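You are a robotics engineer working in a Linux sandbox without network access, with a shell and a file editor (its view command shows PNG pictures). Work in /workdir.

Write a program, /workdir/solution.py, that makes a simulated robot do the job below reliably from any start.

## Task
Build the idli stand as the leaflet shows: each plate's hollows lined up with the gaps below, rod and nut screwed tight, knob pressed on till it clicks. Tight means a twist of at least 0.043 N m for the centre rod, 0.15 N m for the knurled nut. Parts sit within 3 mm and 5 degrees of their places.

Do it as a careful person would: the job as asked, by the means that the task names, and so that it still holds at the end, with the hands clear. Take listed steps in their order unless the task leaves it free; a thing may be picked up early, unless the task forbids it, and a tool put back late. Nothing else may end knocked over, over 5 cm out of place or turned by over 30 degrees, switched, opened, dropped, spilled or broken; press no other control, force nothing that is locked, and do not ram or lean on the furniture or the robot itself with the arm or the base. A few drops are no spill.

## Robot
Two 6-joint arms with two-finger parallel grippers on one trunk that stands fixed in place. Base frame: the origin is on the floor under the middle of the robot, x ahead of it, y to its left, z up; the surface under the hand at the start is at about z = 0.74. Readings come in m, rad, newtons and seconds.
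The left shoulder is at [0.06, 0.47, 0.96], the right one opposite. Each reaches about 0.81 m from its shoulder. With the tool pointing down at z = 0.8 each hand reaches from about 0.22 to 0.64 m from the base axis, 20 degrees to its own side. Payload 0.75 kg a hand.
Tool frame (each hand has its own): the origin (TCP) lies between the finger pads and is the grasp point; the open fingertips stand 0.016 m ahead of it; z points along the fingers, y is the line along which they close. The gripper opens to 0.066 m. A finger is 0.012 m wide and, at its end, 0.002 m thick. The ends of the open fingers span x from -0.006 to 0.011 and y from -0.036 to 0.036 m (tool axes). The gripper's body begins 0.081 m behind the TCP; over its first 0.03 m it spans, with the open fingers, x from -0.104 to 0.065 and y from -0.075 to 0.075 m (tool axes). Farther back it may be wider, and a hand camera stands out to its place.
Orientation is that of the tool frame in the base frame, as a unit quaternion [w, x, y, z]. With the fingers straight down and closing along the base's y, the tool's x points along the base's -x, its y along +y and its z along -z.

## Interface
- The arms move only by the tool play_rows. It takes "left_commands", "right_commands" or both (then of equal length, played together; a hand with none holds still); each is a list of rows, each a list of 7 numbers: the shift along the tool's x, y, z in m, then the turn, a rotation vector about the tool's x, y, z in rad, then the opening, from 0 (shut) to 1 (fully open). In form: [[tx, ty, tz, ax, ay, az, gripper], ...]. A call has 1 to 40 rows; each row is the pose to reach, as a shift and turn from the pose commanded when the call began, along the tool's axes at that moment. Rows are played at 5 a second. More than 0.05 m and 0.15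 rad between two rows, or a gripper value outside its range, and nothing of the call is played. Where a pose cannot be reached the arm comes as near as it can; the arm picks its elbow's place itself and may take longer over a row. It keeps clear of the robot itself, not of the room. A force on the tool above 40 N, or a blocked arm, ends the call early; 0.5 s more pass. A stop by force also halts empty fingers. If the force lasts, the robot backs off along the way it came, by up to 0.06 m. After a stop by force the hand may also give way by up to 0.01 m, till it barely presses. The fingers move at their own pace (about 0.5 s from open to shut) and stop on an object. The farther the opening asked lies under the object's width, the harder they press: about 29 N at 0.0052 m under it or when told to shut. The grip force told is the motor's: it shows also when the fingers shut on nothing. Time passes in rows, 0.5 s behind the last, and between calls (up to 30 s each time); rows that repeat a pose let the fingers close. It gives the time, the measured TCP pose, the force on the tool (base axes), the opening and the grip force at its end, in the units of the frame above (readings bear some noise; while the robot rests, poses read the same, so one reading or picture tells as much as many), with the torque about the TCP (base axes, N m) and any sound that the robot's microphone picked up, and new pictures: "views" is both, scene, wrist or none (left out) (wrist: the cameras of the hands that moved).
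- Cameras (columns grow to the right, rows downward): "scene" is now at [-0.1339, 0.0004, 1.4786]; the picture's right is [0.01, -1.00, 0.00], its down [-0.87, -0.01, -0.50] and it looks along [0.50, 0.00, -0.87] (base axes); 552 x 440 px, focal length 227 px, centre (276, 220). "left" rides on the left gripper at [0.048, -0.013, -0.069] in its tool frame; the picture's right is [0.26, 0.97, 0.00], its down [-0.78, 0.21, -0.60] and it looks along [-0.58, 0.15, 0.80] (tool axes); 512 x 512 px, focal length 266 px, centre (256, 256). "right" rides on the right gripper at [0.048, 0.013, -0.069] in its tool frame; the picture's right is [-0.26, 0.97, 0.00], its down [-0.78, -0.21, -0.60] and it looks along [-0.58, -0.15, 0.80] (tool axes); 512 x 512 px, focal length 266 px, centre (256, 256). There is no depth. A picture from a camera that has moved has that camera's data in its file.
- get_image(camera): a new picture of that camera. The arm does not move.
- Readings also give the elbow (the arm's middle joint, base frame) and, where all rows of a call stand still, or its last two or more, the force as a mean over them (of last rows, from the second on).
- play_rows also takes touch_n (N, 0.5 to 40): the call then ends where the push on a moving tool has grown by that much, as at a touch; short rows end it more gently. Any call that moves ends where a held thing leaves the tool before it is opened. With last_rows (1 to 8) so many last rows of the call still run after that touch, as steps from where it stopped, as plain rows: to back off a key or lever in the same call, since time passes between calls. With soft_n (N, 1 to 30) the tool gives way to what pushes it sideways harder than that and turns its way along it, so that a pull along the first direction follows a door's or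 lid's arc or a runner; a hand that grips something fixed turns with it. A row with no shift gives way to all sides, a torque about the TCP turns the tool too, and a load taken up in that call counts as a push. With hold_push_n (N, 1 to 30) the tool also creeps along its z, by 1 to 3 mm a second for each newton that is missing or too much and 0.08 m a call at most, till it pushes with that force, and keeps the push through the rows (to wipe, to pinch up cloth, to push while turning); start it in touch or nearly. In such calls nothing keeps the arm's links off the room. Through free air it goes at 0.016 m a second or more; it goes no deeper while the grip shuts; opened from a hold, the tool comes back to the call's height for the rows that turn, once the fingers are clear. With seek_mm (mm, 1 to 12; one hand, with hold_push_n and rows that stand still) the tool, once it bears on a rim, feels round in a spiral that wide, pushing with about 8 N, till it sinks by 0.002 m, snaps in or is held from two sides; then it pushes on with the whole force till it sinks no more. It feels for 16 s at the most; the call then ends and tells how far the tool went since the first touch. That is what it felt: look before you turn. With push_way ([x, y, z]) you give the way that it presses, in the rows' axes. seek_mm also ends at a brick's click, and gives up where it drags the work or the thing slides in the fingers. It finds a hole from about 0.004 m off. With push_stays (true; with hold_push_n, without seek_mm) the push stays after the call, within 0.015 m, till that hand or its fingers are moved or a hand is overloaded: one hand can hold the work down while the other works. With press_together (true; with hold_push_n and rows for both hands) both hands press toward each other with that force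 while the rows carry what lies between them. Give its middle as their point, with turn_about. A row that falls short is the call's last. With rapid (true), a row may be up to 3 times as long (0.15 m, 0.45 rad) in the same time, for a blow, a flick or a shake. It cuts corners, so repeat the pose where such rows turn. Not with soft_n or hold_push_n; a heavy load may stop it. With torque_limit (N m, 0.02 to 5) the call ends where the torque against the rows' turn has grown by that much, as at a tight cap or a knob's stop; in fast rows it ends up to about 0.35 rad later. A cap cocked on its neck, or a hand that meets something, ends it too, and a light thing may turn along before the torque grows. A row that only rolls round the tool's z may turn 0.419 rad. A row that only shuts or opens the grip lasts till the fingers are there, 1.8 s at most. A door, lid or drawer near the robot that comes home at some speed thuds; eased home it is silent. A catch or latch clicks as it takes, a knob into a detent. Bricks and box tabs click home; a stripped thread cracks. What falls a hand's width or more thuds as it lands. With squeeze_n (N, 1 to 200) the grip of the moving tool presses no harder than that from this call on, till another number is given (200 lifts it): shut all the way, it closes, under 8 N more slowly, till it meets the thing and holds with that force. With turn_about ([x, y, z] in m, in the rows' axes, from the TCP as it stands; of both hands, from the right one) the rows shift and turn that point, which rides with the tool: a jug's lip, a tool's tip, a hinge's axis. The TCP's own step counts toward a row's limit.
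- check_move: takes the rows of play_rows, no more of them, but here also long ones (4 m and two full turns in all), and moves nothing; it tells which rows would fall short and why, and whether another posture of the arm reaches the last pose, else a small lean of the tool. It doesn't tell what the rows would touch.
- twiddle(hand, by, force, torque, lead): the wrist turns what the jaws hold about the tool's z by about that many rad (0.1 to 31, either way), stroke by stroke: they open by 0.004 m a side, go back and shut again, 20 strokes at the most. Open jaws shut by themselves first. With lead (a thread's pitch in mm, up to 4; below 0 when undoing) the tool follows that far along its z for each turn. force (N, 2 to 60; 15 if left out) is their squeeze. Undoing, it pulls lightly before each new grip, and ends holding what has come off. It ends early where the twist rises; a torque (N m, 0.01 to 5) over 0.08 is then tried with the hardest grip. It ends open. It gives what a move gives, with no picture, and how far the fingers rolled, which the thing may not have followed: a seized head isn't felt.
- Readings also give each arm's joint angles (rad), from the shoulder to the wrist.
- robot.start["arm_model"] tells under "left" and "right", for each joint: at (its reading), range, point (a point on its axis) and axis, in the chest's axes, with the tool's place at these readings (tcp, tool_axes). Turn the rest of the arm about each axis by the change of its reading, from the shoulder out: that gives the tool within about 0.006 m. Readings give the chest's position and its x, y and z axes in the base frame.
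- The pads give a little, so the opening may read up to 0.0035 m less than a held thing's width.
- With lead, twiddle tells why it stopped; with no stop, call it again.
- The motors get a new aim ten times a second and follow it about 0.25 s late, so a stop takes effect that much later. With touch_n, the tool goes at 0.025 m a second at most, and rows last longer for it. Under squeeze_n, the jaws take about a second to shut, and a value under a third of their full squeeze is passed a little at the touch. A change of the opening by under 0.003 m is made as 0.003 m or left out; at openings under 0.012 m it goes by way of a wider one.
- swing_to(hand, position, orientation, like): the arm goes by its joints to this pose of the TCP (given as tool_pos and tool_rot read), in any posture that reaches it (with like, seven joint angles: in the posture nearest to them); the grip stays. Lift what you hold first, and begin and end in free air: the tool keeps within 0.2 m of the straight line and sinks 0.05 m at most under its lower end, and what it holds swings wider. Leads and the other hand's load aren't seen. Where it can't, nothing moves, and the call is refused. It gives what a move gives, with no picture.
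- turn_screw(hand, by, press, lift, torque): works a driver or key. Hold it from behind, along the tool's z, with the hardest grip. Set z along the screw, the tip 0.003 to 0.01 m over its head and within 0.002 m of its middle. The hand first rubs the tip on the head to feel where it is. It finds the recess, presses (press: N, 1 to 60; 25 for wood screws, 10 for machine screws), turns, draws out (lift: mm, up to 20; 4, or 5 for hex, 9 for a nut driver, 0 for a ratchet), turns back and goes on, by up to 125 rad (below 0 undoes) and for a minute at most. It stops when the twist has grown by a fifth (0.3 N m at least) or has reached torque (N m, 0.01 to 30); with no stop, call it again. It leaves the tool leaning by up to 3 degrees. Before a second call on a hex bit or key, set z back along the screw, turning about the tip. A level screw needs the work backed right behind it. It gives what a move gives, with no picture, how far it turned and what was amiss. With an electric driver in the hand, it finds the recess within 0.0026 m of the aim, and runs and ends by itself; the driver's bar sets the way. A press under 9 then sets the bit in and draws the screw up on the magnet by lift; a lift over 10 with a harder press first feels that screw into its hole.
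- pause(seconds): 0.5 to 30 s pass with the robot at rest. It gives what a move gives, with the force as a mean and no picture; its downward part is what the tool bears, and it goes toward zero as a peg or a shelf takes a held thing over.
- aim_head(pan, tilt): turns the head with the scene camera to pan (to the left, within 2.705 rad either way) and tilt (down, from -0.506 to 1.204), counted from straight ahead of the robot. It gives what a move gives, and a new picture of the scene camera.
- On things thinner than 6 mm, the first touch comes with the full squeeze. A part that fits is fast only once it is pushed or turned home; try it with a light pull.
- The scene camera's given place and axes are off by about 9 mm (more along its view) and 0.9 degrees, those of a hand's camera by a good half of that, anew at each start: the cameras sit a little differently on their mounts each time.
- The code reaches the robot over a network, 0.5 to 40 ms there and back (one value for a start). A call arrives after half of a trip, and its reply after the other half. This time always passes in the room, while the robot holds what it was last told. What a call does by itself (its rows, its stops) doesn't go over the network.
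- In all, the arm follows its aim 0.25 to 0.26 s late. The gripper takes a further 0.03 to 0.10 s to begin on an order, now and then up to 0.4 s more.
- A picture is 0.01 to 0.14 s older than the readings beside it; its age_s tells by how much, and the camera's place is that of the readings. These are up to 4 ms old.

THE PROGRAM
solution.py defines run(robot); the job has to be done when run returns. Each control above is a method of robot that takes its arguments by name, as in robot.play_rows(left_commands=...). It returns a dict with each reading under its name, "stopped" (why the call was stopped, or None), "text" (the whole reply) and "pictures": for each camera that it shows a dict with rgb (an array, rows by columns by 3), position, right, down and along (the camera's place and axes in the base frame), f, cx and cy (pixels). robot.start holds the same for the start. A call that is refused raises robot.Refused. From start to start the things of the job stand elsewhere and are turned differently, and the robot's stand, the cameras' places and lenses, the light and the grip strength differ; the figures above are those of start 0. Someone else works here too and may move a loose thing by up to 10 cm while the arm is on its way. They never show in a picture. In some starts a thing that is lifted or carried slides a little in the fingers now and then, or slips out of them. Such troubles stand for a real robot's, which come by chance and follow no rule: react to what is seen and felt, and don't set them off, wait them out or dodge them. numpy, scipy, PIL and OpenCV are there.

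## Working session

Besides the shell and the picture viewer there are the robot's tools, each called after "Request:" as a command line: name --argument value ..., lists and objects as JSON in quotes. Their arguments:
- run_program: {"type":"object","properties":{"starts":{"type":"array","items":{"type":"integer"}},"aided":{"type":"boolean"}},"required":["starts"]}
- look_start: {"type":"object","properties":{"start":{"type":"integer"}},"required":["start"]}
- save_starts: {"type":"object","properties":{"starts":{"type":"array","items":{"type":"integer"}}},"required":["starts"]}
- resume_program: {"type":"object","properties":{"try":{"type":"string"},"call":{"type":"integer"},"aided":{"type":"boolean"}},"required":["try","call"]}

Start 0 reads:
clock: 0.0
left_tool_pos: [0.331, 0.122, 1.0462]
left_tool_rot: [-0.006, 0.002, 1.0, 0.006]
left_wrist_force: [-0.5, -0.7, -0.1]
left_ft_torque: [-0.03, 0.01, -0.02]
left_finger_gap: 0.066
left_finger_force: 0.0
left_joint angles: [0.909, 0.298, 0.0, 1.216, 0.002, 1.644, 0.904]
left_elbow: [0.149, 0.3559, 1.2292]
right_tool_pos: [0.3265, -0.1338, 1.0519]
right_tool_rot: [-0.005, -0.004, 1.0, -0.005]
right_wrist_force: [0.3, -0.8, -0.4]
right_ft_torque: [0.0, 0.0, -0.04]
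right_finger_gap: 0.066
right_finger_force: 0.0
right_joint angles: [0.901, 0.251, 0.0, 1.267, 0.002, 1.639, 0.894]
right_elbow: [0.142, -0.3662, 1.236]
chest position: [-0.0001, 0.0, 0.9601]
chest axes: [[1.0, 0.0004, 0.0], [-0.0004, 1.0, 0.0], [0.0, 0.0, 1.0]]
head pan, tilt: [0.007, 1.045]
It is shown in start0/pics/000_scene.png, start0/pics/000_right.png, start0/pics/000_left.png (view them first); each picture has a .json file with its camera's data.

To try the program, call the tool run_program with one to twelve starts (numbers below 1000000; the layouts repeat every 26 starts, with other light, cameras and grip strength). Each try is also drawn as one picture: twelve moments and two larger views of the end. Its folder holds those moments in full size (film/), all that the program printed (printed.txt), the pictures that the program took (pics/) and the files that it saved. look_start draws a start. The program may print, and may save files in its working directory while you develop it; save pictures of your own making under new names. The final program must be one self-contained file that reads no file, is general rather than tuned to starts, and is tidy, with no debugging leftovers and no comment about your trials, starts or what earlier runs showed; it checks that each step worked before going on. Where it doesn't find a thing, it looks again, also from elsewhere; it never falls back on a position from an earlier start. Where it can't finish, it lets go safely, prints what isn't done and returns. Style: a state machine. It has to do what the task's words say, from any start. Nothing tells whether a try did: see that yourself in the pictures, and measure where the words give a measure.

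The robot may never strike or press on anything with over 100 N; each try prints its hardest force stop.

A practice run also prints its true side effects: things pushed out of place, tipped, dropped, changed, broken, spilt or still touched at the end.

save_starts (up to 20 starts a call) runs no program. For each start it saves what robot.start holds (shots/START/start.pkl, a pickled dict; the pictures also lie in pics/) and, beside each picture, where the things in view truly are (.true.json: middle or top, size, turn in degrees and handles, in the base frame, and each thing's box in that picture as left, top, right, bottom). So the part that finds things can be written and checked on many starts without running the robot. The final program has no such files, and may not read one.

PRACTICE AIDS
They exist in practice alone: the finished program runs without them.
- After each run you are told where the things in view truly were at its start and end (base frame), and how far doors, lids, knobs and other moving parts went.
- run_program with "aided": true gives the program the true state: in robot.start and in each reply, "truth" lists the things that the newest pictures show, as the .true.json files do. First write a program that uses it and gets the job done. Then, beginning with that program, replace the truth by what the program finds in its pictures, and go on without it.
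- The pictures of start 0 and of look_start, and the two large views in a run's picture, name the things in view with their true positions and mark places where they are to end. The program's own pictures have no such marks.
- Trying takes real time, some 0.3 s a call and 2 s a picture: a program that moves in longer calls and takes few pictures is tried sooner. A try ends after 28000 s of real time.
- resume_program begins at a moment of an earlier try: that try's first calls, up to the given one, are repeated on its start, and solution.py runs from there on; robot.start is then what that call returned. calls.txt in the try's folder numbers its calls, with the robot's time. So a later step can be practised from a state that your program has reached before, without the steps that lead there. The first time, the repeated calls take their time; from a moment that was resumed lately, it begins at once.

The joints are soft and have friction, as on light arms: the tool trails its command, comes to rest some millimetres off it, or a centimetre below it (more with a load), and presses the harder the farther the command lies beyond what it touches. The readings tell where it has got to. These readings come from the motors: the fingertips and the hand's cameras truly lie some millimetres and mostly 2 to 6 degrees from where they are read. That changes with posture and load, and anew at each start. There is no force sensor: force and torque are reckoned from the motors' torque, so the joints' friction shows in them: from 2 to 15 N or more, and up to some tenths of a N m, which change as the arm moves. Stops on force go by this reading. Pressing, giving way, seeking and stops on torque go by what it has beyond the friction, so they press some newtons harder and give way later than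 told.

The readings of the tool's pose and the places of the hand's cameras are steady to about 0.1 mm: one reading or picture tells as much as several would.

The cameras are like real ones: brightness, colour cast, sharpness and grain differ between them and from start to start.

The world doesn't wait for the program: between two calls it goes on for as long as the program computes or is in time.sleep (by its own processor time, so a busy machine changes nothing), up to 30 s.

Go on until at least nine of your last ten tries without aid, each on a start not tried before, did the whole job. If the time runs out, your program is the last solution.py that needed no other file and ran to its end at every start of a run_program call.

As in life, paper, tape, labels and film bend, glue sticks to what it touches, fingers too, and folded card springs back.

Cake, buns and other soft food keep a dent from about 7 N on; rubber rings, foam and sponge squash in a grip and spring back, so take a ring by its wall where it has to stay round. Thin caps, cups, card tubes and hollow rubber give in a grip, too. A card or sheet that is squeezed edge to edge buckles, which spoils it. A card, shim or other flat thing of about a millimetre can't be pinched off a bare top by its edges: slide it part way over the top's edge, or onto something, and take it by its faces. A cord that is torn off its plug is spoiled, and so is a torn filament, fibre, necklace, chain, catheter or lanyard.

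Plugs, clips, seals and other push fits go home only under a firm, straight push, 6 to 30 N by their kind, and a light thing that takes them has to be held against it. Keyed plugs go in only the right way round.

```bash
cd /workdir; ls -laR . | head -50; cat start0/pics/*.json; nproc; free -g; python3 -V; pip list 2>/dev/null
```

```text
.:
total 16
drwxr-xr-x  4 agent agent 4096 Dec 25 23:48 .
drwxr-xr-x 22 root  root  4096 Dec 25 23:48 ..
drwxr-xr-x  2 agent agent 4096 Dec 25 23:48 pics
drwxr-xr-x  3 agent agent 4096 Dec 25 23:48 start0

./pics:
total 8
drwxr-xr-x 2 agent agent 4096 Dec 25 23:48 .
drwxr-xr-x 4 agent agent 4096 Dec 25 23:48 ..

./start0:
total 12
drwxr-xr-x 3 agent agent 4096 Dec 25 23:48 .
drwxr-xr-x 4 agent agent 4096 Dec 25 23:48 ..
drwxr-xr-x 2 agent agent 4096 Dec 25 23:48 pics

./start0/pics:
total 932
drwxr-xr-x 2 agent agent   4096 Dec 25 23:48 .
drwxr-xr-x 3 agent agent   4096 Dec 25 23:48 ..
-rw-r--r-- 1 agent agent    196 Jan  1  1970 000_left.json
-rw-r--r-- 1 agent agent 317656 Jan  1  1970 000_left.png
-rw-r--r-- 1 agent agent    197 Jan  1  1970 000_right.json
-rw-r--r-- 1 agent agent 303296 Jan  1  1970 000_right.png
-rw-r--r-- 1 agent agent    196 Jan  1  1970 000_scene.json
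-rw-r--r-- 1 agent agent 303176 Jan  1  1970 000_scene.png
{"position": [0.284, 0.1077, 1.1158], "right": [-0.2521, 0.9676, 0.0141], "down": [0.7831, 0.1954, 0.5906], "along": [0.5686, 0.1599, -0.8069], "f": 265.9, "cx": 256.0, "cy": 256.0, "age_s": 0.05}{"position": [0.2798, -0.121, 1.1205], "right": [0.2505, 0.968, -0.0132], "down": [0.7825, -0.1945, 0.5915], "along": [0.57, -0.1586, -0.8061], "f": 265.9, "cx": 256.0, "cy": 256.0, "age_s": 0.037}{"position": [-0.1339, 0.0004, 1.4786], "right": [0.0066, -1.0, 0.0], "down": [-0.8655, -0.0057, -0.5008], "along": [0.5008, 0.0033, -0.8655], "f": 226.8, "cx": 276.0, "cy": 220.0, "age_s": 0.044}2
               total        used        free      shared  buff/cache   available
Mem:               3           0           3           0           0           3
Swap:              0           0           0
Python 3.13.15
```

View /workdir/start0/pics/000_scene.png

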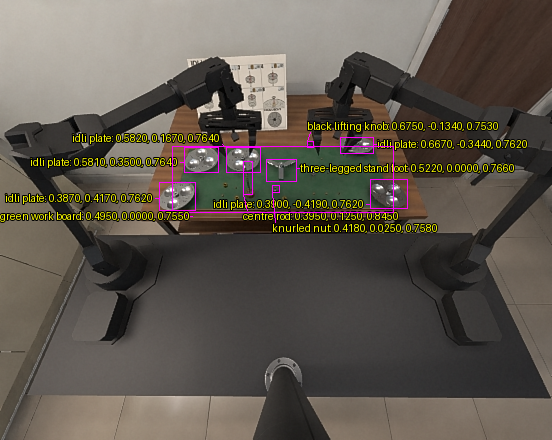

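View /workdir/start0/pics/000_right.png

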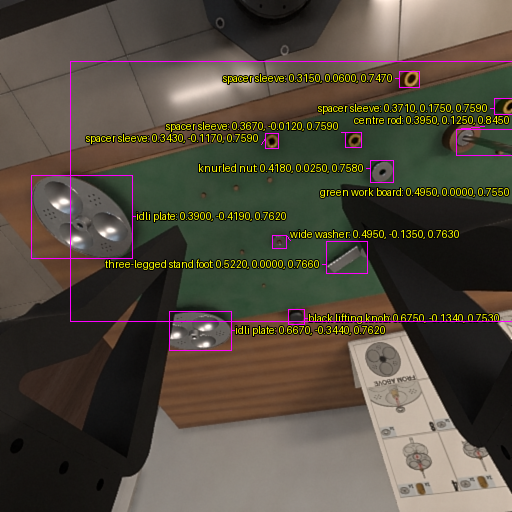

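View /workdir/start0/pics/000_left.png

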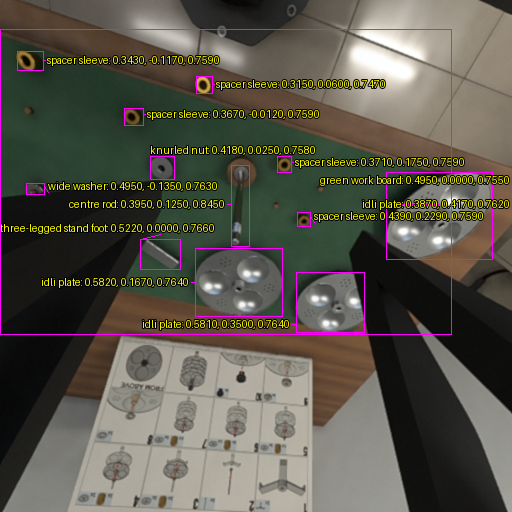

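Request:
save_starts --starts '[0,1,2,3,4,5,6,7,8,9,10,11,12]'

```text
shots/0: start.pkl, pics/000_scene.true.json, pics/000_right.true.json, pics/000_left.true.json
shots/1: start.pkl, pics/000_scene.true.json, pics/000_right.true.json, pics/000_left.true.json
shots/2: start.pkl, pics/000_scene.true.json, pics/000_right.true.json, pics/000_left.true.json
shots/3: start.pkl, pics/000_scene.true.json, pics/000_right.true.json, pics/000_left.true.json
shots/4: start.pkl, pics/000_scene.true.json, pics/000_right.true.json, pics/000_left.true.json
shots/5: start.pkl, pics/000_scene.true.json, pics/000_right.true.json, pics/000_left.true.json
shots/6: start.pkl, pics/000_scene.true.json, pics/000_right.true.json, pics/000_left.true.json
shots/7: start.pkl, pics/000_scene.true.json, pics/000_right.true.json, pics/000_left.true.json
shots/8: start.pkl, pics/000_scene.true.json, pics/000_right.true.json, pics/000_left.true.json
shots/9: start.pkl, pics/000_scene.true.json, pics/000_right.true.json, pics/000_left.true.json
shots/10: start.pkl, pics/000_scene.true.json, pics/000_right.true.json, pics/000_left.true.json
shots/11: start.pkl, pics/000_scene.true.json, pics/000_right.true.json, pics/000_left.true.json
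shots/12: start.pkl, pics/000_scene.true.json, pics/000_right.true.json, pics/000_left.true.json
```

Request:
look_start --start 1

```text
clock: 0.0
left_tool_pos: [0.2667, 0.111, 1.0791]
left_tool_rot: [-0.003, 0.002, 1.0, 0.007]
left_wrist_force: [-0.2, 0.4, -1.0]
left_ft_torque: [-0.01, -0.01, 0.0]
left_finger_gap: 0.066
left_finger_force: 0.1
left_joint angles: [1.049, 0.206, 0.0, 1.239, 0.0, 1.712, 1.044]
left_elbow: [0.1202, 0.366, 1.2409]
right_tool_pos: [0.3254, -0.1356, 1.02]
right_tool_rot: [-0.005, -0.002, 1.0, -0.006]
right_wrist_force: [-0.6, 0.7, -0.5]
right_ft_torque: [-0.01, -0.03, -0.02]
right_finger_gap: 0.066
right_finger_force: 0.1
right_joint angles: [0.899, 0.246, 0.0, 1.382, 0.0, 1.531, 0.895]
right_elbow: [0.141, -0.3679, 1.237]
chest position: [-0.0, 0.0001, 0.9599]
chest axes: [[1.0, 0.0, 0.0], [0.0, 1.0, 0.0], [0.0, 0.0, 1.0]]
head pan, tilt: [-0.01, 0.848]
pictures: runs/002_start1/pics/000_scene.png, runs/002_start1/pics/000_right.png, runs/002_start1/pics/000_left.png
```

```bash
cd /workdir; ls -R shots/0 runs; cat shots/0/pics/000_scene.true.json; echo; python3 -c "
import pickle
d=pickle.load(open('shots/0/start.pkl','rb'))
for k,v in d.items():
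    if k!='pictures': print(k,repr(v))
print({k:(v if k!='rgb' else v.shape) for k,v in d['pictures']['left'].items()})
"; python3 -c "import numpy,scipy,cv2,PIL;print(numpy.__version__,scipy.__version__,cv2.__version__,PIL.__version__)"; python3 -c "import matplotlib"; python3 -c "import sklearn"; python3 -c "import torch"; which gcc g++
```

```text
runs:
002_start1

runs/002_start1:
pics

runs/002_start1/pics:
000_left.json
000_left.png
000_right.json
000_right.png
000_scene.json
000_scene.png

shots/0:
pics
start.pkl

shots/0/pics:
000_left.json
000_left.png
000_left.true.json
000_right.json
000_right.png
000_right.true.json
000_scene.json
000_scene.png
000_scene.true.json
{"time_s": 0.0, "things": [{"name": "three-legged stand foot", "centre": [0.522, 0.0, 0.766], "size": [0.128, 0.111, 0.028], "yaw": -90.0, "tilt": 0, "foot_top_z": [0.752, 0.78], "box": [266, 159, 296, 181]}, {"name": "idli plate", "centre": [0.581, 0.35, 0.764], "size": [0.146, 0.146, 0.024], "yaw": -80.0, "tilt": 0, "foot_top_z": [0.752, 0.776], "box": [184, 147, 218, 172]}, {"name": "spacer sleeve", "centre": [0.439, 0.229, 0.759], "size": [0.016, 0.015, 0.015], "yaw": 120.0, "tilt": 0, "foot_top_z": [0.752, 0.767]}, {"name": "idli plate", "centre": [0.387, 0.417, 0.762], "size": [0.146, 0.146, 0.024], "yaw": -154.0, "tilt": 9, "foot_top_z": [0.735, 0.79], "box": [159, 182, 195, 210]}, {"name": "spacer sleeve", "centre": [0.371, 0.175, 0.759], "size": [0.016, 0.015, 0.015], "yaw": -36.0, "tilt": 0, "foot_top_z": [0.752, 0.767]}, {"name": "idli plate", "centre": [0.582, 0.167, 0.764], "size": [0.146, 0.146, 0.024], "yaw": -172.0, "tilt": 0, "foot_top_z": [0.752, 0.776], "box": [226, 147, 260, 172]}, {"name": "spacer sleeve", "centre": [0.343, -0.117, 0.759], "size": [0.016, 0.015, 0.015], "yaw":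 -90.0, "tilt": 0, "foot_top_z": [0.752, 0.767]}, {"name": "idli plate", "centre": [0.667, -0.344, 0.762], "size": [0.146, 0.146, 0.024], "yaw": -83.0, "tilt": 11, "foot_top_z": [0.736, 0.788], "box": [340, 137, 373, 153]}, {"name": "spacer sleeve", "centre": [0.315, 0.06, 0.747], "size": [0.016, 0.015, 0.015], "yaw": 15.0, "tilt": 0, "foot_top_z": [0.74, 0.755]}, {"name": "idli plate", "centre": [0.39, -0.419, 0.762], "size": [0.146, 0.146, 0.024], "yaw": -24.0, "tilt": 10, "foot_top_z": [0.732, 0.792], "box": [370, 179, 407, 208]}, {"name": "spacer sleeve", "centre": [0.367, -0.012, 0.759], "size": [0.016, 0.015, 0.015], "yaw": -143.0, "tilt": 0, "foot_top_z": [0.752, 0.767]}, {"name": "wide washer", "centre": [0.495, -0.135, 0.763], "size": [0.022, 0.021, 0.002], "yaw": -90.0, "tilt": 0, "foot_top_z": [0.762, 0.764]}, {"name": "centre rod", "centre": [0.395, 0.125, 0.845], "size": [0.019, 0.019, 0.185], "yaw": -90.0, "tilt": 0, "foot_top_z": [0.752, 0.938], "box": [243, 161, 252, 194]}, {"name": "knurled nut", "centre": [0.418, 0.025, 0.758], "size": [0.028, 0.028, 0.012], "yaw": -167.0, "tilt": 0, "foot_top_z": [0.752, 0.764], "box": [272, 185, 279, 192]}, {"name": "black lifting knob", "centre": [0.675, -0.134, 0.753], "size": [0.03, 0.03, 0.027], "yaw": -150.0, "tilt": 0, "foot_top_z": [0.74, 0.767], "box": [307, 141, 313, 147]}, {"name": "green work board", "centre": [0.495, 0.0, 0.755], "size": [0.86, 0.34, 0.03], "yaw": -90.0, "tilt": 0, "foot_top_z": [0.74, 0.77], "box": [172, 146, 393, 212]}]}
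stopped None
text 'clock: 0.0\nleft_tool_pos: [0.331, 0.122, 1.0462]\nleft_tool_rot: [-0.006, 0.002, 1.0, 0.006]\nleft_wrist_force: [-0.5, -0.7, -0.1]\nleft_ft_torque: [-0.03, 0.01, -0.02]\nleft_finger_gap: 0.066\nleft_finger_force: 0.0\nleft_joint angles: [0.909, 0.298, 0.0, 1.216, 0.002, 1.644, 0.904]\nleft_elbow: [0.149, 0.3559, 1.2292]\nright_tool_pos: [0.3265, -0.1338, 1.0519]\nright_tool_rot: [-0.005, -0.004, 1.0, -0.005]\nright_wrist_force: [0.3, -0.8, -0.4]\nright_ft_torque: [0.0, 0.0, -0.04]\nright_finger_gap: 0.066\nright_finger_force: 0.0\nright_joint angles: [0.901, 0.251, 0.0, 1.267, 0.002, 1.639, 0.894]\nright_elbow: [0.142, -0.3662, 1.236]\nchest position: [-0.0001, 0.0, 0.9601]\nchest axes: [[1.0, 0.0004, 0.0], [-0.0004, 1.0, 0.0], [0.0, 0.0, 1.0]]\nhead pan, tilt: [0.007, 1.045]'
clock 0.0
left_tool_pos [0.331, 0.122, 1.0462]
left_tool_rot [-0.006, 0.002, 1.0, 0.006]
left_wrist_force [-0.5, -0.7, -0.1]
left_ft_torque [-0.03, 0.01, -0.02]
left_finger_gap 0.066
left_finger_force 0.0
left_joint angles [0.909, 0.298, 0.0, 1.216, 0.002, 1.644, 0.904]
left_elbow [0.149, 0.3559, 1.2292]
right_tool_pos [0.3265, -0.1338, 1.0519]
right_tool_rot [-0.005, -0.004, 1.0, -0.005]
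right_wrist_force [0.3, -0.8, -0.4]
right_ft_torque [0.0, 0.0, -0.04]
right_finger_gap 0.066
right_finger_force 0.0
right_joint angles [0.901, 0.251, 0.0, 1.267, 0.002, 1.639, 0.894]
right_elbow [0.142, -0.3662, 1.236]
chest position [-0.0001, 0.0, 0.9601]
chest axes [[1.0, 0.0004, 0.0], [-0.0004, 1.0, 0.0], [0.0, 0.0, 1.0]]
head pan, tilt [0.007, 1.045]
arm_model {'left': {'at': [0.90879, 0.2981, 0.0, 1.21667, 0.00192, 1.6441, 0.90478], 'range': [[-3.05433, 3.05433], [-1.81514, 1.22173], [0.0, 0.0], [0.03491, 3.10669], [-3.05433, 3.05433], [-1.8326, 2.19911], [-3.05433, 3.05433]], 'point': [[0.06, 0.47, -0.048], [0.06, 0.47, 0.0], [0.06, 0.47, 0.0], [0.1492, 0.3556, 0.2693], [0.2719, 0.1981, 0.2804], [0.3333, 0.1193, 0.286], [0.332, 0.1207, 0.1813]], 'axis': [[0.0, 0.0, -1.0], [0.7887, 0.6148, 0.0], [0.0, 0.0, 0.0], [0.7887, 0.6148, 0.0], [-0.6138, 0.7875, -0.0558], [0.7888, 0.6147, -0.0019], [0.0121, -0.0125, 0.9998]], 'slides': [False, False, False, False, False, False, False], 'tcp': [0.331, 0.1219, 0.0863], 'tool_axes': [[-0.9999, 0.0033, 0.0114], [0.0034, 0.9999, 0.0125], [-0.0113, 0.0125, -0.9999]]}, 'right': {'at': [0.89972, 0.25133, 0.0, 1.26676, 0.00175, 1.63799, 0.89274], 'range': [[-3.05433, 3.05433], [-1.81514, 1.22173], [0.0, 0.0], [0.03491, 3.10669], [-3.05433, 3.05433], [-1.8326, 2.19911], [-3.05433, 3.05433]], 'point': [[0.06, -0.47, -0.0481], [0.06, -0.47, 0.0], [0.06, -0.47, 0.0], [0.1423, -0.3664, 0.2758], [0.2665, -0.21, 0.2863], [0.3286, -0.1318, 0.2915], [0.3275, -0.1329, 0.1868]], 'axis': [[0.0, 0.0, 1.0], [-0.7832, 0.6218, 0.0], [0.0, 0.0, 0.0], [-0.7832, 0.6218, 0.0], [0.621, 0.7821, 0.0526], [-0.7832, 0.6218, 0.0017], [-0.0105, -0.0105, -0.9999]], 'slides': [False, False, False, False, False, False, False], 'tcp': [0.3265, -0.1339, 0.0918], 'tool_axes':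 [[-0.9999, -0.0062, 0.0097], [-0.0063, 0.9999, -0.0104], [-0.0097, -0.0105, -0.9999]]}}
{'position': array([0.284 , 0.1077, 1.1158]), 'right': array([-0.2521,  0.9676,  0.0141]), 'down': array([0.7831, 0.1954, 0.5906]), 'along': array([ 0.5686,  0.1599, -0.8069]), 'f': 265.9, 'cx': 256.0, 'cy': 256.0, 'age_s': 0.05, 'rgb': (512, 512, 3)}
2.3.5 1.16.1 4.12.0 12.3.0Traceback (most recent call last):
  File "<string>", line 1, in <module>
    import matplotlib
ModuleNotFoundError: No module named 'matplotlib'
Traceback (most recent call last):
  File "<string>", line 1, in <module>
    import sklearn
ModuleNotFoundError: No module named 'sklearn'
Traceback (most recent call last):
  File "<string>", line 1, in <module>
    import torch
ModuleNotFoundError: No module named 'torch'
which: no gcc in (/usr/local/sbin:/usr/local/bin:/usr/sbin:/usr/bin:/sbin:/bin)
which: no g++ in (/usr/local/sbin:/usr/local/bin:/usr/sbin:/usr/bin:/sbin:/bin)
```

View /workdir/runs/002_start1/pics/000_scene.png

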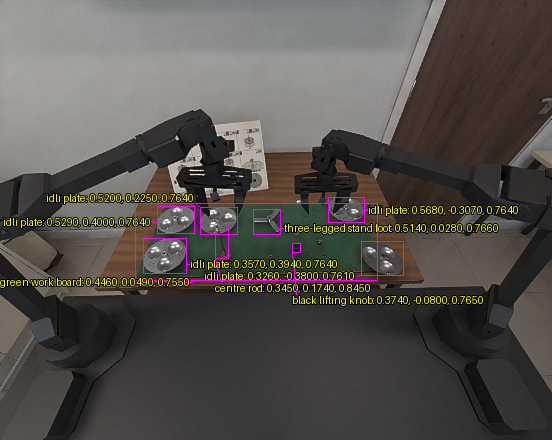

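Request:
save_starts --starts '[13,14,15,16,17,18,19,20,21,22,23,24,25]'

```text
shots/13: start.pkl, pics/000_scene.true.json, pics/000_right.true.json, pics/000_left.true.json
shots/14: start.pkl, pics/000_scene.true.json, pics/000_right.true.json, pics/000_left.true.json
shots/15: start.pkl, pics/000_scene.true.json, pics/000_right.true.json, pics/000_left.true.json
shots/16: start.pkl, pics/000_scene.true.json, pics/000_right.true.json, pics/000_left.true.json
shots/17: start.pkl, pics/000_scene.true.json, pics/000_right.true.json, pics/000_left.true.json
shots/18: start.pkl, pics/000_scene.true.json, pics/000_right.true.json, pics/000_left.true.json
shots/19: start.pkl, pics/000_scene.true.json, pics/000_right.true.json, pics/000_left.true.json
shots/20: start.pkl, pics/000_scene.true.json, pics/000_right.true.json, pics/000_left.true.json
shots/21: start.pkl, pics/000_scene.true.json, pics/000_right.true.json, pics/000_left.true.json
shots/22: start.pkl, pics/000_scene.true.json, pics/000_right.true.json, pics/000_left.true.json
shots/23: start.pkl, pics/000_scene.true.json, pics/000_right.true.json, pics/000_left.true.json
shots/24: start.pkl, pics/000_scene.true.json, pics/000_right.true.json, pics/000_left.true.json
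shots/25: start.pkl, pics/000_scene.true.json, pics/000_right.true.json, pics/000_left.true.json
```

```bash
cd /workdir; cat > alltruth.py <<'E'
import json,glob,sys
def things(s):
    out={}
    for c in ('scene','left','right'):
        for t in json.load(open(f'shots/{s}/pics/000_{c}.true.json'))['things']:
            out[(t['name'],tuple(t['centre']))]=t
    return list(out.values())
if __name__=='__main__':
  for s in range(26):
    T=things(s)
    print('==',s)
    from collections import defaultdict
    D=defaultdict(list)
    for t in T: D[t['name']].append(t)
    for n in sorted(D):
        print(' ',n[:14],D[n][0]['size'],' '.join('(%d,%d,%d y%d%s)'%(*[round(x*1000) for x in t['centre']],t['yaw'],' t%d'%t['tilt'] if t['tilt'] else '') for t in D[n]))
E
python3 alltruth.py
```

```text
== 0
  black lifting  [0.03, 0.03, 0.027] (675,-134,753 y-150)
  centre rod [0.019, 0.019, 0.185] (395,125,845 y-90)
  green work boa [0.86, 0.34, 0.03] (495,0,755 y-90)
  idli plate [0.146, 0.146, 0.024] (581,350,764 y-80) (387,417,762 y-154 t9) (582,167,764 y-172) (667,-344,762 y-83 t11) (390,-419,762 y-24 t10)
  knurled nut [0.028, 0.028, 0.012] (418,25,758 y-167)
  spacer sleeve [0.016, 0.015, 0.015] (439,229,759 y120) (371,175,759 y-36) (343,-117,759 y-90) (315,60,747 y15) (367,-12,759 y-143)
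  three-legged s [0.128, 0.111, 0.028] (522,0,766 y-90)
  wide washer [0.022, 0.021, 0.002] (495,-135,763 y-90)
== 1
  black lifting  [0.03, 0.03, 0.027] (374,-80,765 y-37)
  centre rod [0.019, 0.019, 0.185] (345,174,845 y-90)
  green work boa [0.86, 0.34, 0.03] (446,49,755 y-90)
  idli plate [0.146, 0.146, 0.024] (529,400,764 y-80) (357,394,764 y-15) (520,225,764 y-50) (568,-307,764 y-109) (326,-380,761 y-146 t11)
  knurled nut [0.028, 0.028, 0.012] (625,-114,752 y-57 t52)
  spacer sleeve [0.016, 0.015, 0.015] (316,208,759 y-3) (301,123,759 y-98) (400,-172,759 y3) (322,74,759 y135) (338,13,759 y-91)
  three-legged s [0.128, 0.111, 0.028] (514,28,766 y179)
  wide washer [0.022, 0.021, 0.002] (447,-86,763 y-90)
== 2
  black lifting  [0.03, 0.03, 0.027] (642,-204,765 y-3)
  centre rod [0.019, 0.019, 0.185] (395,125,845 y-90)
  green work boa [0.86, 0.34, 0.03] (495,0,755 y-90)
  idli plate [0.146, 0.146, 0.024] (581,350,764 y-80) (383,413,764 y-175) (570,175,764 y-50) (681,-320,761 y-97 t11) (374,-372,764 y-98)
  knurled nut [0.028, 0.028, 0.012] (310,-1,746 y125)
  spacer sleeve [0.016, 0.015, 0.015] (307,238,748 y-90 t90) (442,-88,759 y-171) (414,27,759 y-144) (651,-117,759 y-116) (316,-177,747 y-146)
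  three-legged s [0.128, 0.111, 0.028] (522,0,766 y-90)
  wide washer [0.022, 0.021, 0.002] (495,-135,763 y-90)
== 3
  black lifting  [0.03, 0.03, 0.027] (379,-222,765 y-126)
  centre rod [0.019, 0.019, 0.185] (394,17,845 y-89)
  green work boa [0.86, 0.34, 0.03] (496,-107,755 y-89)
  idli plate [0.146, 0.146, 0.024] (577,244,764 y-79) (373,301,763 y113 t7) (568,69,764 y-49) (630,-521,762 y-62 t11) (401,-546,761 y-86 t11)
  knurled nut [0.028, 0.028, 0.012] (562,-211,758 y152)
  spacer sleeve [0.016, 0.015, 0.015] (315,3,747 y-153) (342,-101,759 y6) (369,-339,759 y80) (404,-427,759 y-87)
  three-legged s [0.128, 0.111, 0.028] (523,-106,766 y-89)
  wide washer [0.022, 0.021, 0.002] (497,-242,763 y-89)
== 4
  black lifting  [0.03, 0.03, 0.027] (566,-71,765 y-50)
  centre rod [0.019, 0.019, 0.185] (345,125,845 y-90)
  green work boa [0.86, 0.34, 0.03] (445,0,755 y-90)
  idli plate [0.146, 0.146, 0.024] (531,350,764 y-80) (339,422,762 y-88 t11) (520,175,764 y-50) (580,-413,764 y127) (334,-368,764 y23)
  knurled nut [0.028, 0.028, 0.012] (402,-150,758 y87)
  spacer sleeve [0.016, 0.015, 0.015] (328,68,759 y-39) (377,-85,759 y107) (261,-208,747 y-180) (308,-171,759 y-11) (337,-72,759 y147)
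  three-legged s [0.128, 0.111, 0.028] (461,-10,766 y92)
  wide washer [0.022, 0.021, 0.002] (445,-135,763 y-90)
== 5
  black lifting  [0.03, 0.03, 0.027] (552,-125,765 y-114)
  centre rod [0.019, 0.019, 0.185] (395,125,845 y-90)
  green work boa [0.86, 0.34, 0.03] (495,0,755 y-90)
  idli plate [0.146, 0.146, 0.024] (581,350,764 y-80) (409,345,764 y-15) (570,175,764 y-50) (631,-293,764 y26) (409,-345,764 y-65)
  knurled nut [0.028, 0.028, 0.012] (338,-9,758 y-13)
  spacer sleeve [0.016, 0.015, 0.015] (340,187,759 y167) (444,-112,759 y-3) (354,-219,759 y-42) (450,-182,759 y-5) (407,-41,759 y-14)
  three-legged s [0.128, 0.111, 0.028] (522,0,766 y-90)
  wide washer [0.022, 0.021, 0.002] (495,-135,763 y-90)
== 6
  black lifting  [0.03, 0.03, 0.027] (665,-110,753 y-57 t180)
  centre rod [0.019, 0.019, 0.185] (346,83,845 y-89)
  green work boa [0.86, 0.34, 0.03] (447,-40,755 y-89)
  idli plate [0.146, 0.146, 0.024] (541,364,764 y84) (343,357,764 y170) (520,136,764 y-49) (609,-401,763 y-15 t4) (334,-365,764 y-24)
  knurled nut [0.028, 0.028, 0.012] (319,-56,758 y66)
  spacer sleeve [0.016, 0.015, 0.015] (390,115,759 y3) (288,-116,759 y-154) (364,161,759 y130) (629,-240,747 y52) (342,-121,759 y-25)
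  three-legged s [0.128, 0.111, 0.028] (484,-63,766 y-103)
  wide washer [0.022, 0.021, 0.002] (449,-175,763 y-89)
== 7
  black lifting  [0.03, 0.03, 0.027] (323,-75,765 y-68)
  centre rod [0.019, 0.019, 0.185] (345,25,845 y-90)
  green work boa [0.86, 0.34, 0.03] (445,-100,755 y-90)
  idli plate [0.146, 0.146, 0.024] (531,250,764 y-80) (359,245,764 y-15) (520,75,764 y-50) (514,-500,764 y-164) (338,-456,764 y-1)
  knurled nut [0.028, 0.028, 0.012] (525,-202,758 y-20)
  spacer sleeve [0.016, 0.015, 0.015] (388,-38,759 y-95) (289,111,759 y-27) (309,34,759 y44) (260,-188,748 y94 t90) (582,-269,759 y-163)
  three-legged s [0.128, 0.111, 0.028] (472,-100,766 y-90)
  wide washer [0.022, 0.021, 0.002] (445,-235,763 y-90)
== 8
  black lifting  [0.03, 0.03, 0.027] (482,-322,765 y95)
  centre rod [0.019, 0.019, 0.185] (440,51,845 y-90)
  green work boa [0.86, 0.34, 0.03] (540,-74,755 y-90)
  idli plate [0.146, 0.146, 0.024] (625,277,764 y-80) (453,271,764 y-15) (634,-75,764 y93) (665,-459,764 y23) (428,-456,764 y-64)
  knurled nut [0.028, 0.028, 0.012] (646,-316,758 y120)
  spacer sleeve [0.016, 0.015, 0.015] (351,110,748 y90 t90) (547,100,759 y-138) (406,-4,759 y66) (699,-231,759 y127) (653,-210,759 y-53)
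  three-legged s [0.128, 0.111, 0.028] (466,-89,766 y-6)
  wide washer [0.022, 0.021, 0.002] (540,-209,763 y-90)
== 9
  black lifting  [0.03, 0.03, 0.027] (632,9,765 y-96)
  centre rod [0.019, 0.019, 0.185] (398,139,845 y-90)
  green work boa [0.86, 0.34, 0.03] (499,14,755 y-90)
  idli plate [0.146, 0.146, 0.024] (583,364,764 y-80) (393,366,764 y-69) (532,179,764 y-2) (648,-272,763 y-65 t4) (396,-397,763 y-71 t8)
  knurled nut [0.028, 0.028, 0.012] (315,-189,754 y89 t90)
  spacer sleeve [0.016, 0.015, 0.015] (642,176,759 y179) (388,-15,759 y-44) (428,223,759 y133) (443,-133,759 y149) (310,-24,747 y-142)
  three-legged s [0.128, 0.111, 0.028] (501,-16,766 y-100)
  wide washer [0.022, 0.021, 0.002] (499,-121,763 y-90)
== 10
  black lifting  [0.03, 0.03, 0.027] (586,28,765 y-94)
  centre rod [0.019, 0.019, 0.185] (333,168,845 y-90)
  green work boa [0.86, 0.34, 0.03] (432,43,755 y-90)
  idli plate [0.146, 0.146, 0.024] (519,393,764 y-80) (331,478,762 y-103 t11) (508,218,764 y-50) (598,-269,761 y69 t11) (328,-308,764 y88)
  knurled nut [0.028, 0.028, 0.012] (368,-161,758 y-180)
  spacer sleeve [0.016, 0.015, 0.015] (338,-4,759 y-112) (267,95,759 y170) (500,-110,759 y24) (347,102,759 y-42) (356,31,759 y-112)
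  three-legged s [0.128, 0.111, 0.028] (483,9,766 y94)
  wide washer [0.022, 0.021, 0.002] (432,-92,763 y-90)
== 11
  black lifting  [0.03, 0.03, 0.027] (393,-149,765 y98)
  centre rod [0.019, 0.019, 0.185] (345,175,845 y-90)
  green work boa [0.86, 0.34, 0.03] (445,50,755 y-90)
  idli plate [0.146, 0.146, 0.024] (531,400,764 y-80) (359,395,764 y-15) (515,198,764 y75) (626,-309,760 y-6 t10) (389,-360,763 y-86 t3)
  knurled nut [0.028, 0.028, 0.012] (624,-184,752 y72 t46)
  spacer sleeve [0.016, 0.015, 0.015] (321,42,759 y-32) (366,-18,759 y-119) (253,-152,748 y-95 t90) (402,-192,759 y149) (501,-218,759 y19)
  three-legged s [0.128, 0.111, 0.028] (459,22,766 y93)
  wide washer [0.022, 0.021, 0.002] (445,-85,763 y-90)
== 12
  black lifting  [0.03, 0.03, 0.027] (331,-174,765 y138)
  centre rod [0.019, 0.019, 0.185] (345,25,845 y-90)
  green work boa [0.86, 0.34, 0.03] (445,-100,755 y-90)
  idli plate [0.146, 0.146, 0.024] (540,344,761 y0 t11) (333,278,764 y-104) (520,75,764 y-50) (621,-353,758 y-142 t11) (327,-534,762 y159 t11)
  knurled nut [0.028, 0.028, 0.012] (463,-350,758 y127)
  spacer sleeve [0.016, 0.015, 0.015] (339,99,759 y-179) (262,88,748 y87 t90) (305,-304,759 y-162) (378,-271,759 y75)
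  three-legged s [0.128, 0.111, 0.028] (546,-136,766 y-172)
  wide washer [0.022, 0.021, 0.002] (445,-235,763 y-90)
== 13
  black lifting  [0.03, 0.03, 0.027] (338,80,765 y75)
  centre rod [0.019, 0.019, 0.185] (395,225,845 y-90)
  green work boa [0.86, 0.34, 0.03] (495,100,755 y-90)
  idli plate [0.146, 0.146, 0.024] (581,450,764 y-80) (409,445,764 y-15) (570,275,764 y-50) (661,-246,761 y78 t10) (444,-287,764 y27)
  knurled nut [0.028, 0.028, 0.012] (339,-55,758 y169)
  spacer sleeve [0.016, 0.015, 0.015] (311,160,747 y148) (329,269,759 y-44) (342,219,759 y90) (455,-86,759 y-71) (450,-27,759 y146)
  three-legged s [0.128, 0.111, 0.028] (571,66,766 y177)
  wide washer [0.022, 0.021, 0.002] (495,-35,763 y-90)
== 14
  black lifting  [0.03, 0.03, 0.027] (597,-32,765 y-67)
  centre rod [0.019, 0.019, 0.185] (340,78,845 y-91)
  green work boa [0.86, 0.34, 0.03] (438,-49,755 y-91)
  idli plate [0.146, 0.146, 0.024] (530,300,764 y-81) (335,334,764 y165) (455,111,764 y5) (564,-485,761 y-155 t11) (345,-450,764 y-118)
  knurled nut [0.028, 0.028, 0.012] (282,22,758 y6)
  spacer sleeve [0.016, 0.015, 0.015] (532,0,759 y-134) (297,-72,759 y70) (384,-239,759 y75) (287,67,759 y-104) (590,-98,759 y-174)
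  three-legged s [0.128, 0.111, 0.028] (559,-227,766 y-93)
  wide washer [0.022, 0.021, 0.002] (436,-184,763 y-91)
== 15
  black lifting  [0.03, 0.03, 0.027] (399,-160,765 y-146)
  centre rod [0.019, 0.019, 0.185] (345,125,845 y-90)
  green work boa [0.86, 0.34, 0.03] (445,0,755 y-90)
  idli plate [0.146, 0.146, 0.024] (531,350,764 y-80) (348,421,762 y-92 t11) (520,175,764 y-50) (575,-327,764 y0) (383,-326,764 y92)
  knurled nut [0.028, 0.028, 0.012] (630,-68,746 y-29)
  spacer sleeve [0.016, 0.015, 0.015] (393,-54,759 y37) (282,146,759 y2) (303,70,759 y-55) (586,-57,759 y-89)
  three-legged s [0.128, 0.111, 0.028] (472,0,766 y-90)
  wide washer [0.022, 0.021, 0.002] (445,-135,763 y-90)
== 16
  black lifting  [0.03, 0.03, 0.027] (667,-111,753 y144 t180)
  centre rod [0.019, 0.019, 0.185] (345,175,845 y-90)
  green work boa [0.86, 0.34, 0.03] (445,50,755 y-90)
  idli plate [0.146, 0.146, 0.024] (531,400,764 y-80) (359,395,764 y-15) (520,225,764 y-50) (606,-302,762 y-94 t11) (334,-310,764 y-177)
  knurled nut [0.028, 0.028, 0.012] (515,-124,758 y71)
  spacer sleeve [0.016, 0.015, 0.015] (312,193,759 y-59) (264,-32,747 y2) (526,-183,759 y69) (562,-93,759 y92) (317,-82,759 y96)
  three-legged s [0.128, 0.111, 0.028] (528,29,766 y24)
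  wide washer [0.022, 0.021, 0.002] (445,-85,763 y-90)
== 17
  black lifting  [0.03, 0.03, 0.027] (549,-101,765 y118)
  centre rod [0.019, 0.019, 0.185] (395,131,845 y-90)
  green work boa [0.86, 0.34, 0.03] (496,7,755 y-90)
  idli plate [0.146, 0.146, 0.024] (580,357,764 y-80) (408,351,764 y-15) (570,182,764 y-50) (626,-423,762 y158 t11) (412,-339,764 y-65)
  knurled nut [0.028, 0.028, 0.012] (637,-100,758 y-85)
  spacer sleeve [0.016, 0.015, 0.015] (391,30,759 y10) (372,-16,759 y30) (439,80,759 y-10) (652,-177,759 y-22) (337,14,759 y-160)
  three-legged s [0.128, 0.111, 0.028] (483,-12,766 y0)
  wide washer [0.022, 0.021, 0.002] (497,-128,763 y-90)
== 18
  black lifting  [0.03, 0.03, 0.027] (366,-133,765 y130)
  centre rod [0.019, 0.019, 0.185] (345,175,845 y-90)
  green work boa [0.86, 0.34, 0.03] (445,50,755 y-90)
  idli plate [0.146, 0.146, 0.024] (531,400,764 y-80) (335,442,764 y15) (547,144,764 y86) (617,-247,762 y-110 t11) (358,-335,764 y-48)
  knurled nut [0.028, 0.028, 0.012] (607,-19,758 y-52)
  spacer sleeve [0.016, 0.015, 0.015] (265,302,747 y55) (398,171,759 y5) (531,-92,759 y-110) (444,64,759 y17) (261,28,747 y170)
  three-legged s [0.128, 0.111, 0.028] (353,33,766 y78)
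  wide washer [0.022, 0.021, 0.002] (445,-85,763 y-90)
== 19
  black lifting  [0.03, 0.03, 0.027] (386,-63,765 y-163)
  centre rod [0.019, 0.019, 0.185] (398,130,845 y-90)
  green work boa [0.86, 0.34, 0.03] (499,6,755 y-90)
  idli plate [0.146, 0.146, 0.024] (582,357,764 y-80) (410,350,764 y-15) (560,152,764 y-96) (581,-379,764 y-2) (380,-311,764 y-89)
  knurled nut [0.028, 0.028, 0.012] (644,-171,758 y-115)
  spacer sleeve [0.016, 0.015, 0.015] (317,-26,747 y-161) (369,206,759 y57) (313,-111,748 y-91 t90) (387,29,759 y91) (630,-108,759 y-110)
  three-legged s [0.128, 0.111, 0.028] (509,-22,766 y-70)
  wide washer [0.022, 0.021, 0.002] (500,-129,763 y-90)
== 20
  black lifting  [0.03, 0.03, 0.027] (666,-177,765 y61)
  centre rod [0.019, 0.019, 0.185] (435,25,845 y-90)
  green work boa [0.86, 0.34, 0.03] (536,-100,755 y-90)
  idli plate [0.146, 0.146, 0.024] (620,251,764 y-80) (448,245,764 y-15) (610,76,764 y-50) (676,-453,764 y174) (422,-449,764 y-92)
  knurled nut [0.028, 0.028, 0.012] (433,-32,758 y53)
  spacer sleeve [0.016, 0.015, 0.015] (476,53,759 y74) (357,-54,748 y-89 t90) (647,-316,759 y-19) (455,-177,759 y-180) (604,-212,759 y19)
  three-legged s [0.128, 0.111, 0.028] (539,-122,766 y90)
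  wide washer [0.022, 0.021, 0.002] (537,-235,763 y-90)
== 21
  black lifting  [0.03, 0.03, 0.027] (407,175,765 y-69)
  centre rod [0.019, 0.019, 0.185] (395,225,845 y-90)
  green work boa [0.86, 0.34, 0.03] (495,100,755 y-90)
  idli plate [0.146, 0.146, 0.024] (581,450,764 y-80) (409,445,764 y-15) (570,275,764 y-50) (606,-309,764 y25 t1) (395,-262,764 y-94)
  knurled nut [0.028, 0.028, 0.012] (383,89,758 y17)
  spacer sleeve [0.016, 0.015, 0.015] (419,30,759 y44) (568,1,759 y-97) (361,20,759 y-151) (448,-145,759 y36)
  three-legged s [0.128, 0.111, 0.028] (522,100,766 y-90)
  wide washer [0.022, 0.021, 0.002] (495,-35,763 y-90)
== 22
  black lifting  [0.03, 0.03, 0.027] (573,-155,765 y-69)
  centre rod [0.019, 0.019, 0.185] (445,175,845 y-90)
  green work boa [0.86, 0.34, 0.03] (545,50,755 y-90)
  idli plate [0.146, 0.146, 0.024] (631,400,764 y-80) (439,473,763 y-168 t6) (620,225,764 y-50) (710,-355,762 y129 t11) (423,-350,764 y-123)
  knurled nut [0.028, 0.028, 0.012] (364,-91,749 y-57 t29)
  spacer sleeve [0.016, 0.015, 0.015] (377,210,759 y22) (459,101,759 y-149) (399,18,759 y94) (527,-160,759 y-83) (479,-122,759 y156)
  three-legged s [0.128, 0.111, 0.028] (572,16,766 y100)
  wide washer [0.022, 0.021, 0.002] (545,-85,763 y-90)
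== 23
  black lifting  [0.03, 0.03, 0.027] (553,-120,765 y57)
  centre rod [0.019, 0.019, 0.185] (390,87,845 y-90)
  green work boa [0.86, 0.34, 0.03] (490,-38,755 y-90)
  idli plate [0.146, 0.146, 0.024] (575,313,764 y-80) (403,307,764 y-15) (521,118,764 y-177) (665,-380,761 y180 t11) (370,-396,764 y-142)
  knurled nut [0.028, 0.028, 0.012] (528,3,758 y129)
  spacer sleeve [0.016, 0.015, 0.015] (300,191,748 y89 t90) (400,47,759 y-171) (422,-214,759 y-103) (463,-67,759 y-63) (423,-166,759 y87)
  three-legged s [0.128, 0.111, 0.028] (361,-74,766 y87)
  wide washer [0.022, 0.021, 0.002] (491,-173,763 y-90)
== 24
  black lifting  [0.03, 0.03, 0.027] (585,-74,765 y163)
  centre rod [0.019, 0.019, 0.185] (346,141,845 y-90)
  green work boa [0.86, 0.34, 0.03] (445,16,755 y-90)
  idli plate [0.146, 0.146, 0.024] (532,366,764 y-80) (360,361,764 y-15) (521,191,764 y-50) (621,-313,761 y56 t11) (391,-398,762 y-169 t11)
  knurled nut [0.028, 0.028, 0.012] (329,-136,758 y-148)
  spacer sleeve [0.016, 0.015, 0.015] (552,27,759 y58) (316,-35,759 y107) (286,118,759 y34) (526,-156,759 y-110) (257,-70,748 y-91 t90)
  three-legged s [0.128, 0.111, 0.028] (414,2,766 y-93)
  wide washer [0.022, 0.021, 0.002] (445,-119,763 y-90)
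== 25
  black lifting  [0.03, 0.03, 0.027] (605,-244,765 y128)
  centre rod [0.019, 0.019, 0.185] (345,75,845 y-90)
  green work boa [0.86, 0.34, 0.03] (445,-50,755 y-90)
  idli plate [0.146, 0.146, 0.024] (522,363,764 y-72) (334,326,764 y82) (520,125,764 y-50) (572,-476,762 y-66 t11) (359,-395,764 y-65)
  knurled nut [0.028, 0.028, 0.012] (358,-13,758 y-74)
  spacer sleeve [0.016, 0.015, 0.015] (266,70,747 y-123) (552,-121,759 y17) (314,-74,759 y-60) (318,27,759 y169)
  three-legged s [0.128, 0.111, 0.028] (455,-65,766 y-87)
  wide washer [0.022, 0.021, 0.002] (445,-185,763 y-90)
```

```bash
cd /workdir; mkdir -p view; cat > mont.py <<'E'
import pickle,cv2,numpy as np,sys
def load(s): return pickle.load(open(f'shots/{s}/start.pkl','rb'))
if __name__=='__main__':
    d=load(0)
    im=d['pictures']['left']['rgb']
    c=cv2.resize(im[330:512,60:320][::-1,::-1],None,fx=4,fy=4,interpolation=cv2.INTER_CUBIC)
    cv2.imwrite('view/a.png',c[...,::-1])
    ims=[]
    for s in range(6):
        im=load(s)['pictures']['scene']['rgb']
        ims.append(im)
    cv2.imwrite('view/b.png',np.vstack([np.hstack(ims[:3]),np.hstack(ims[3:])])[...,::-1])
E
python3 mont.py
```

```text
(no output)
```

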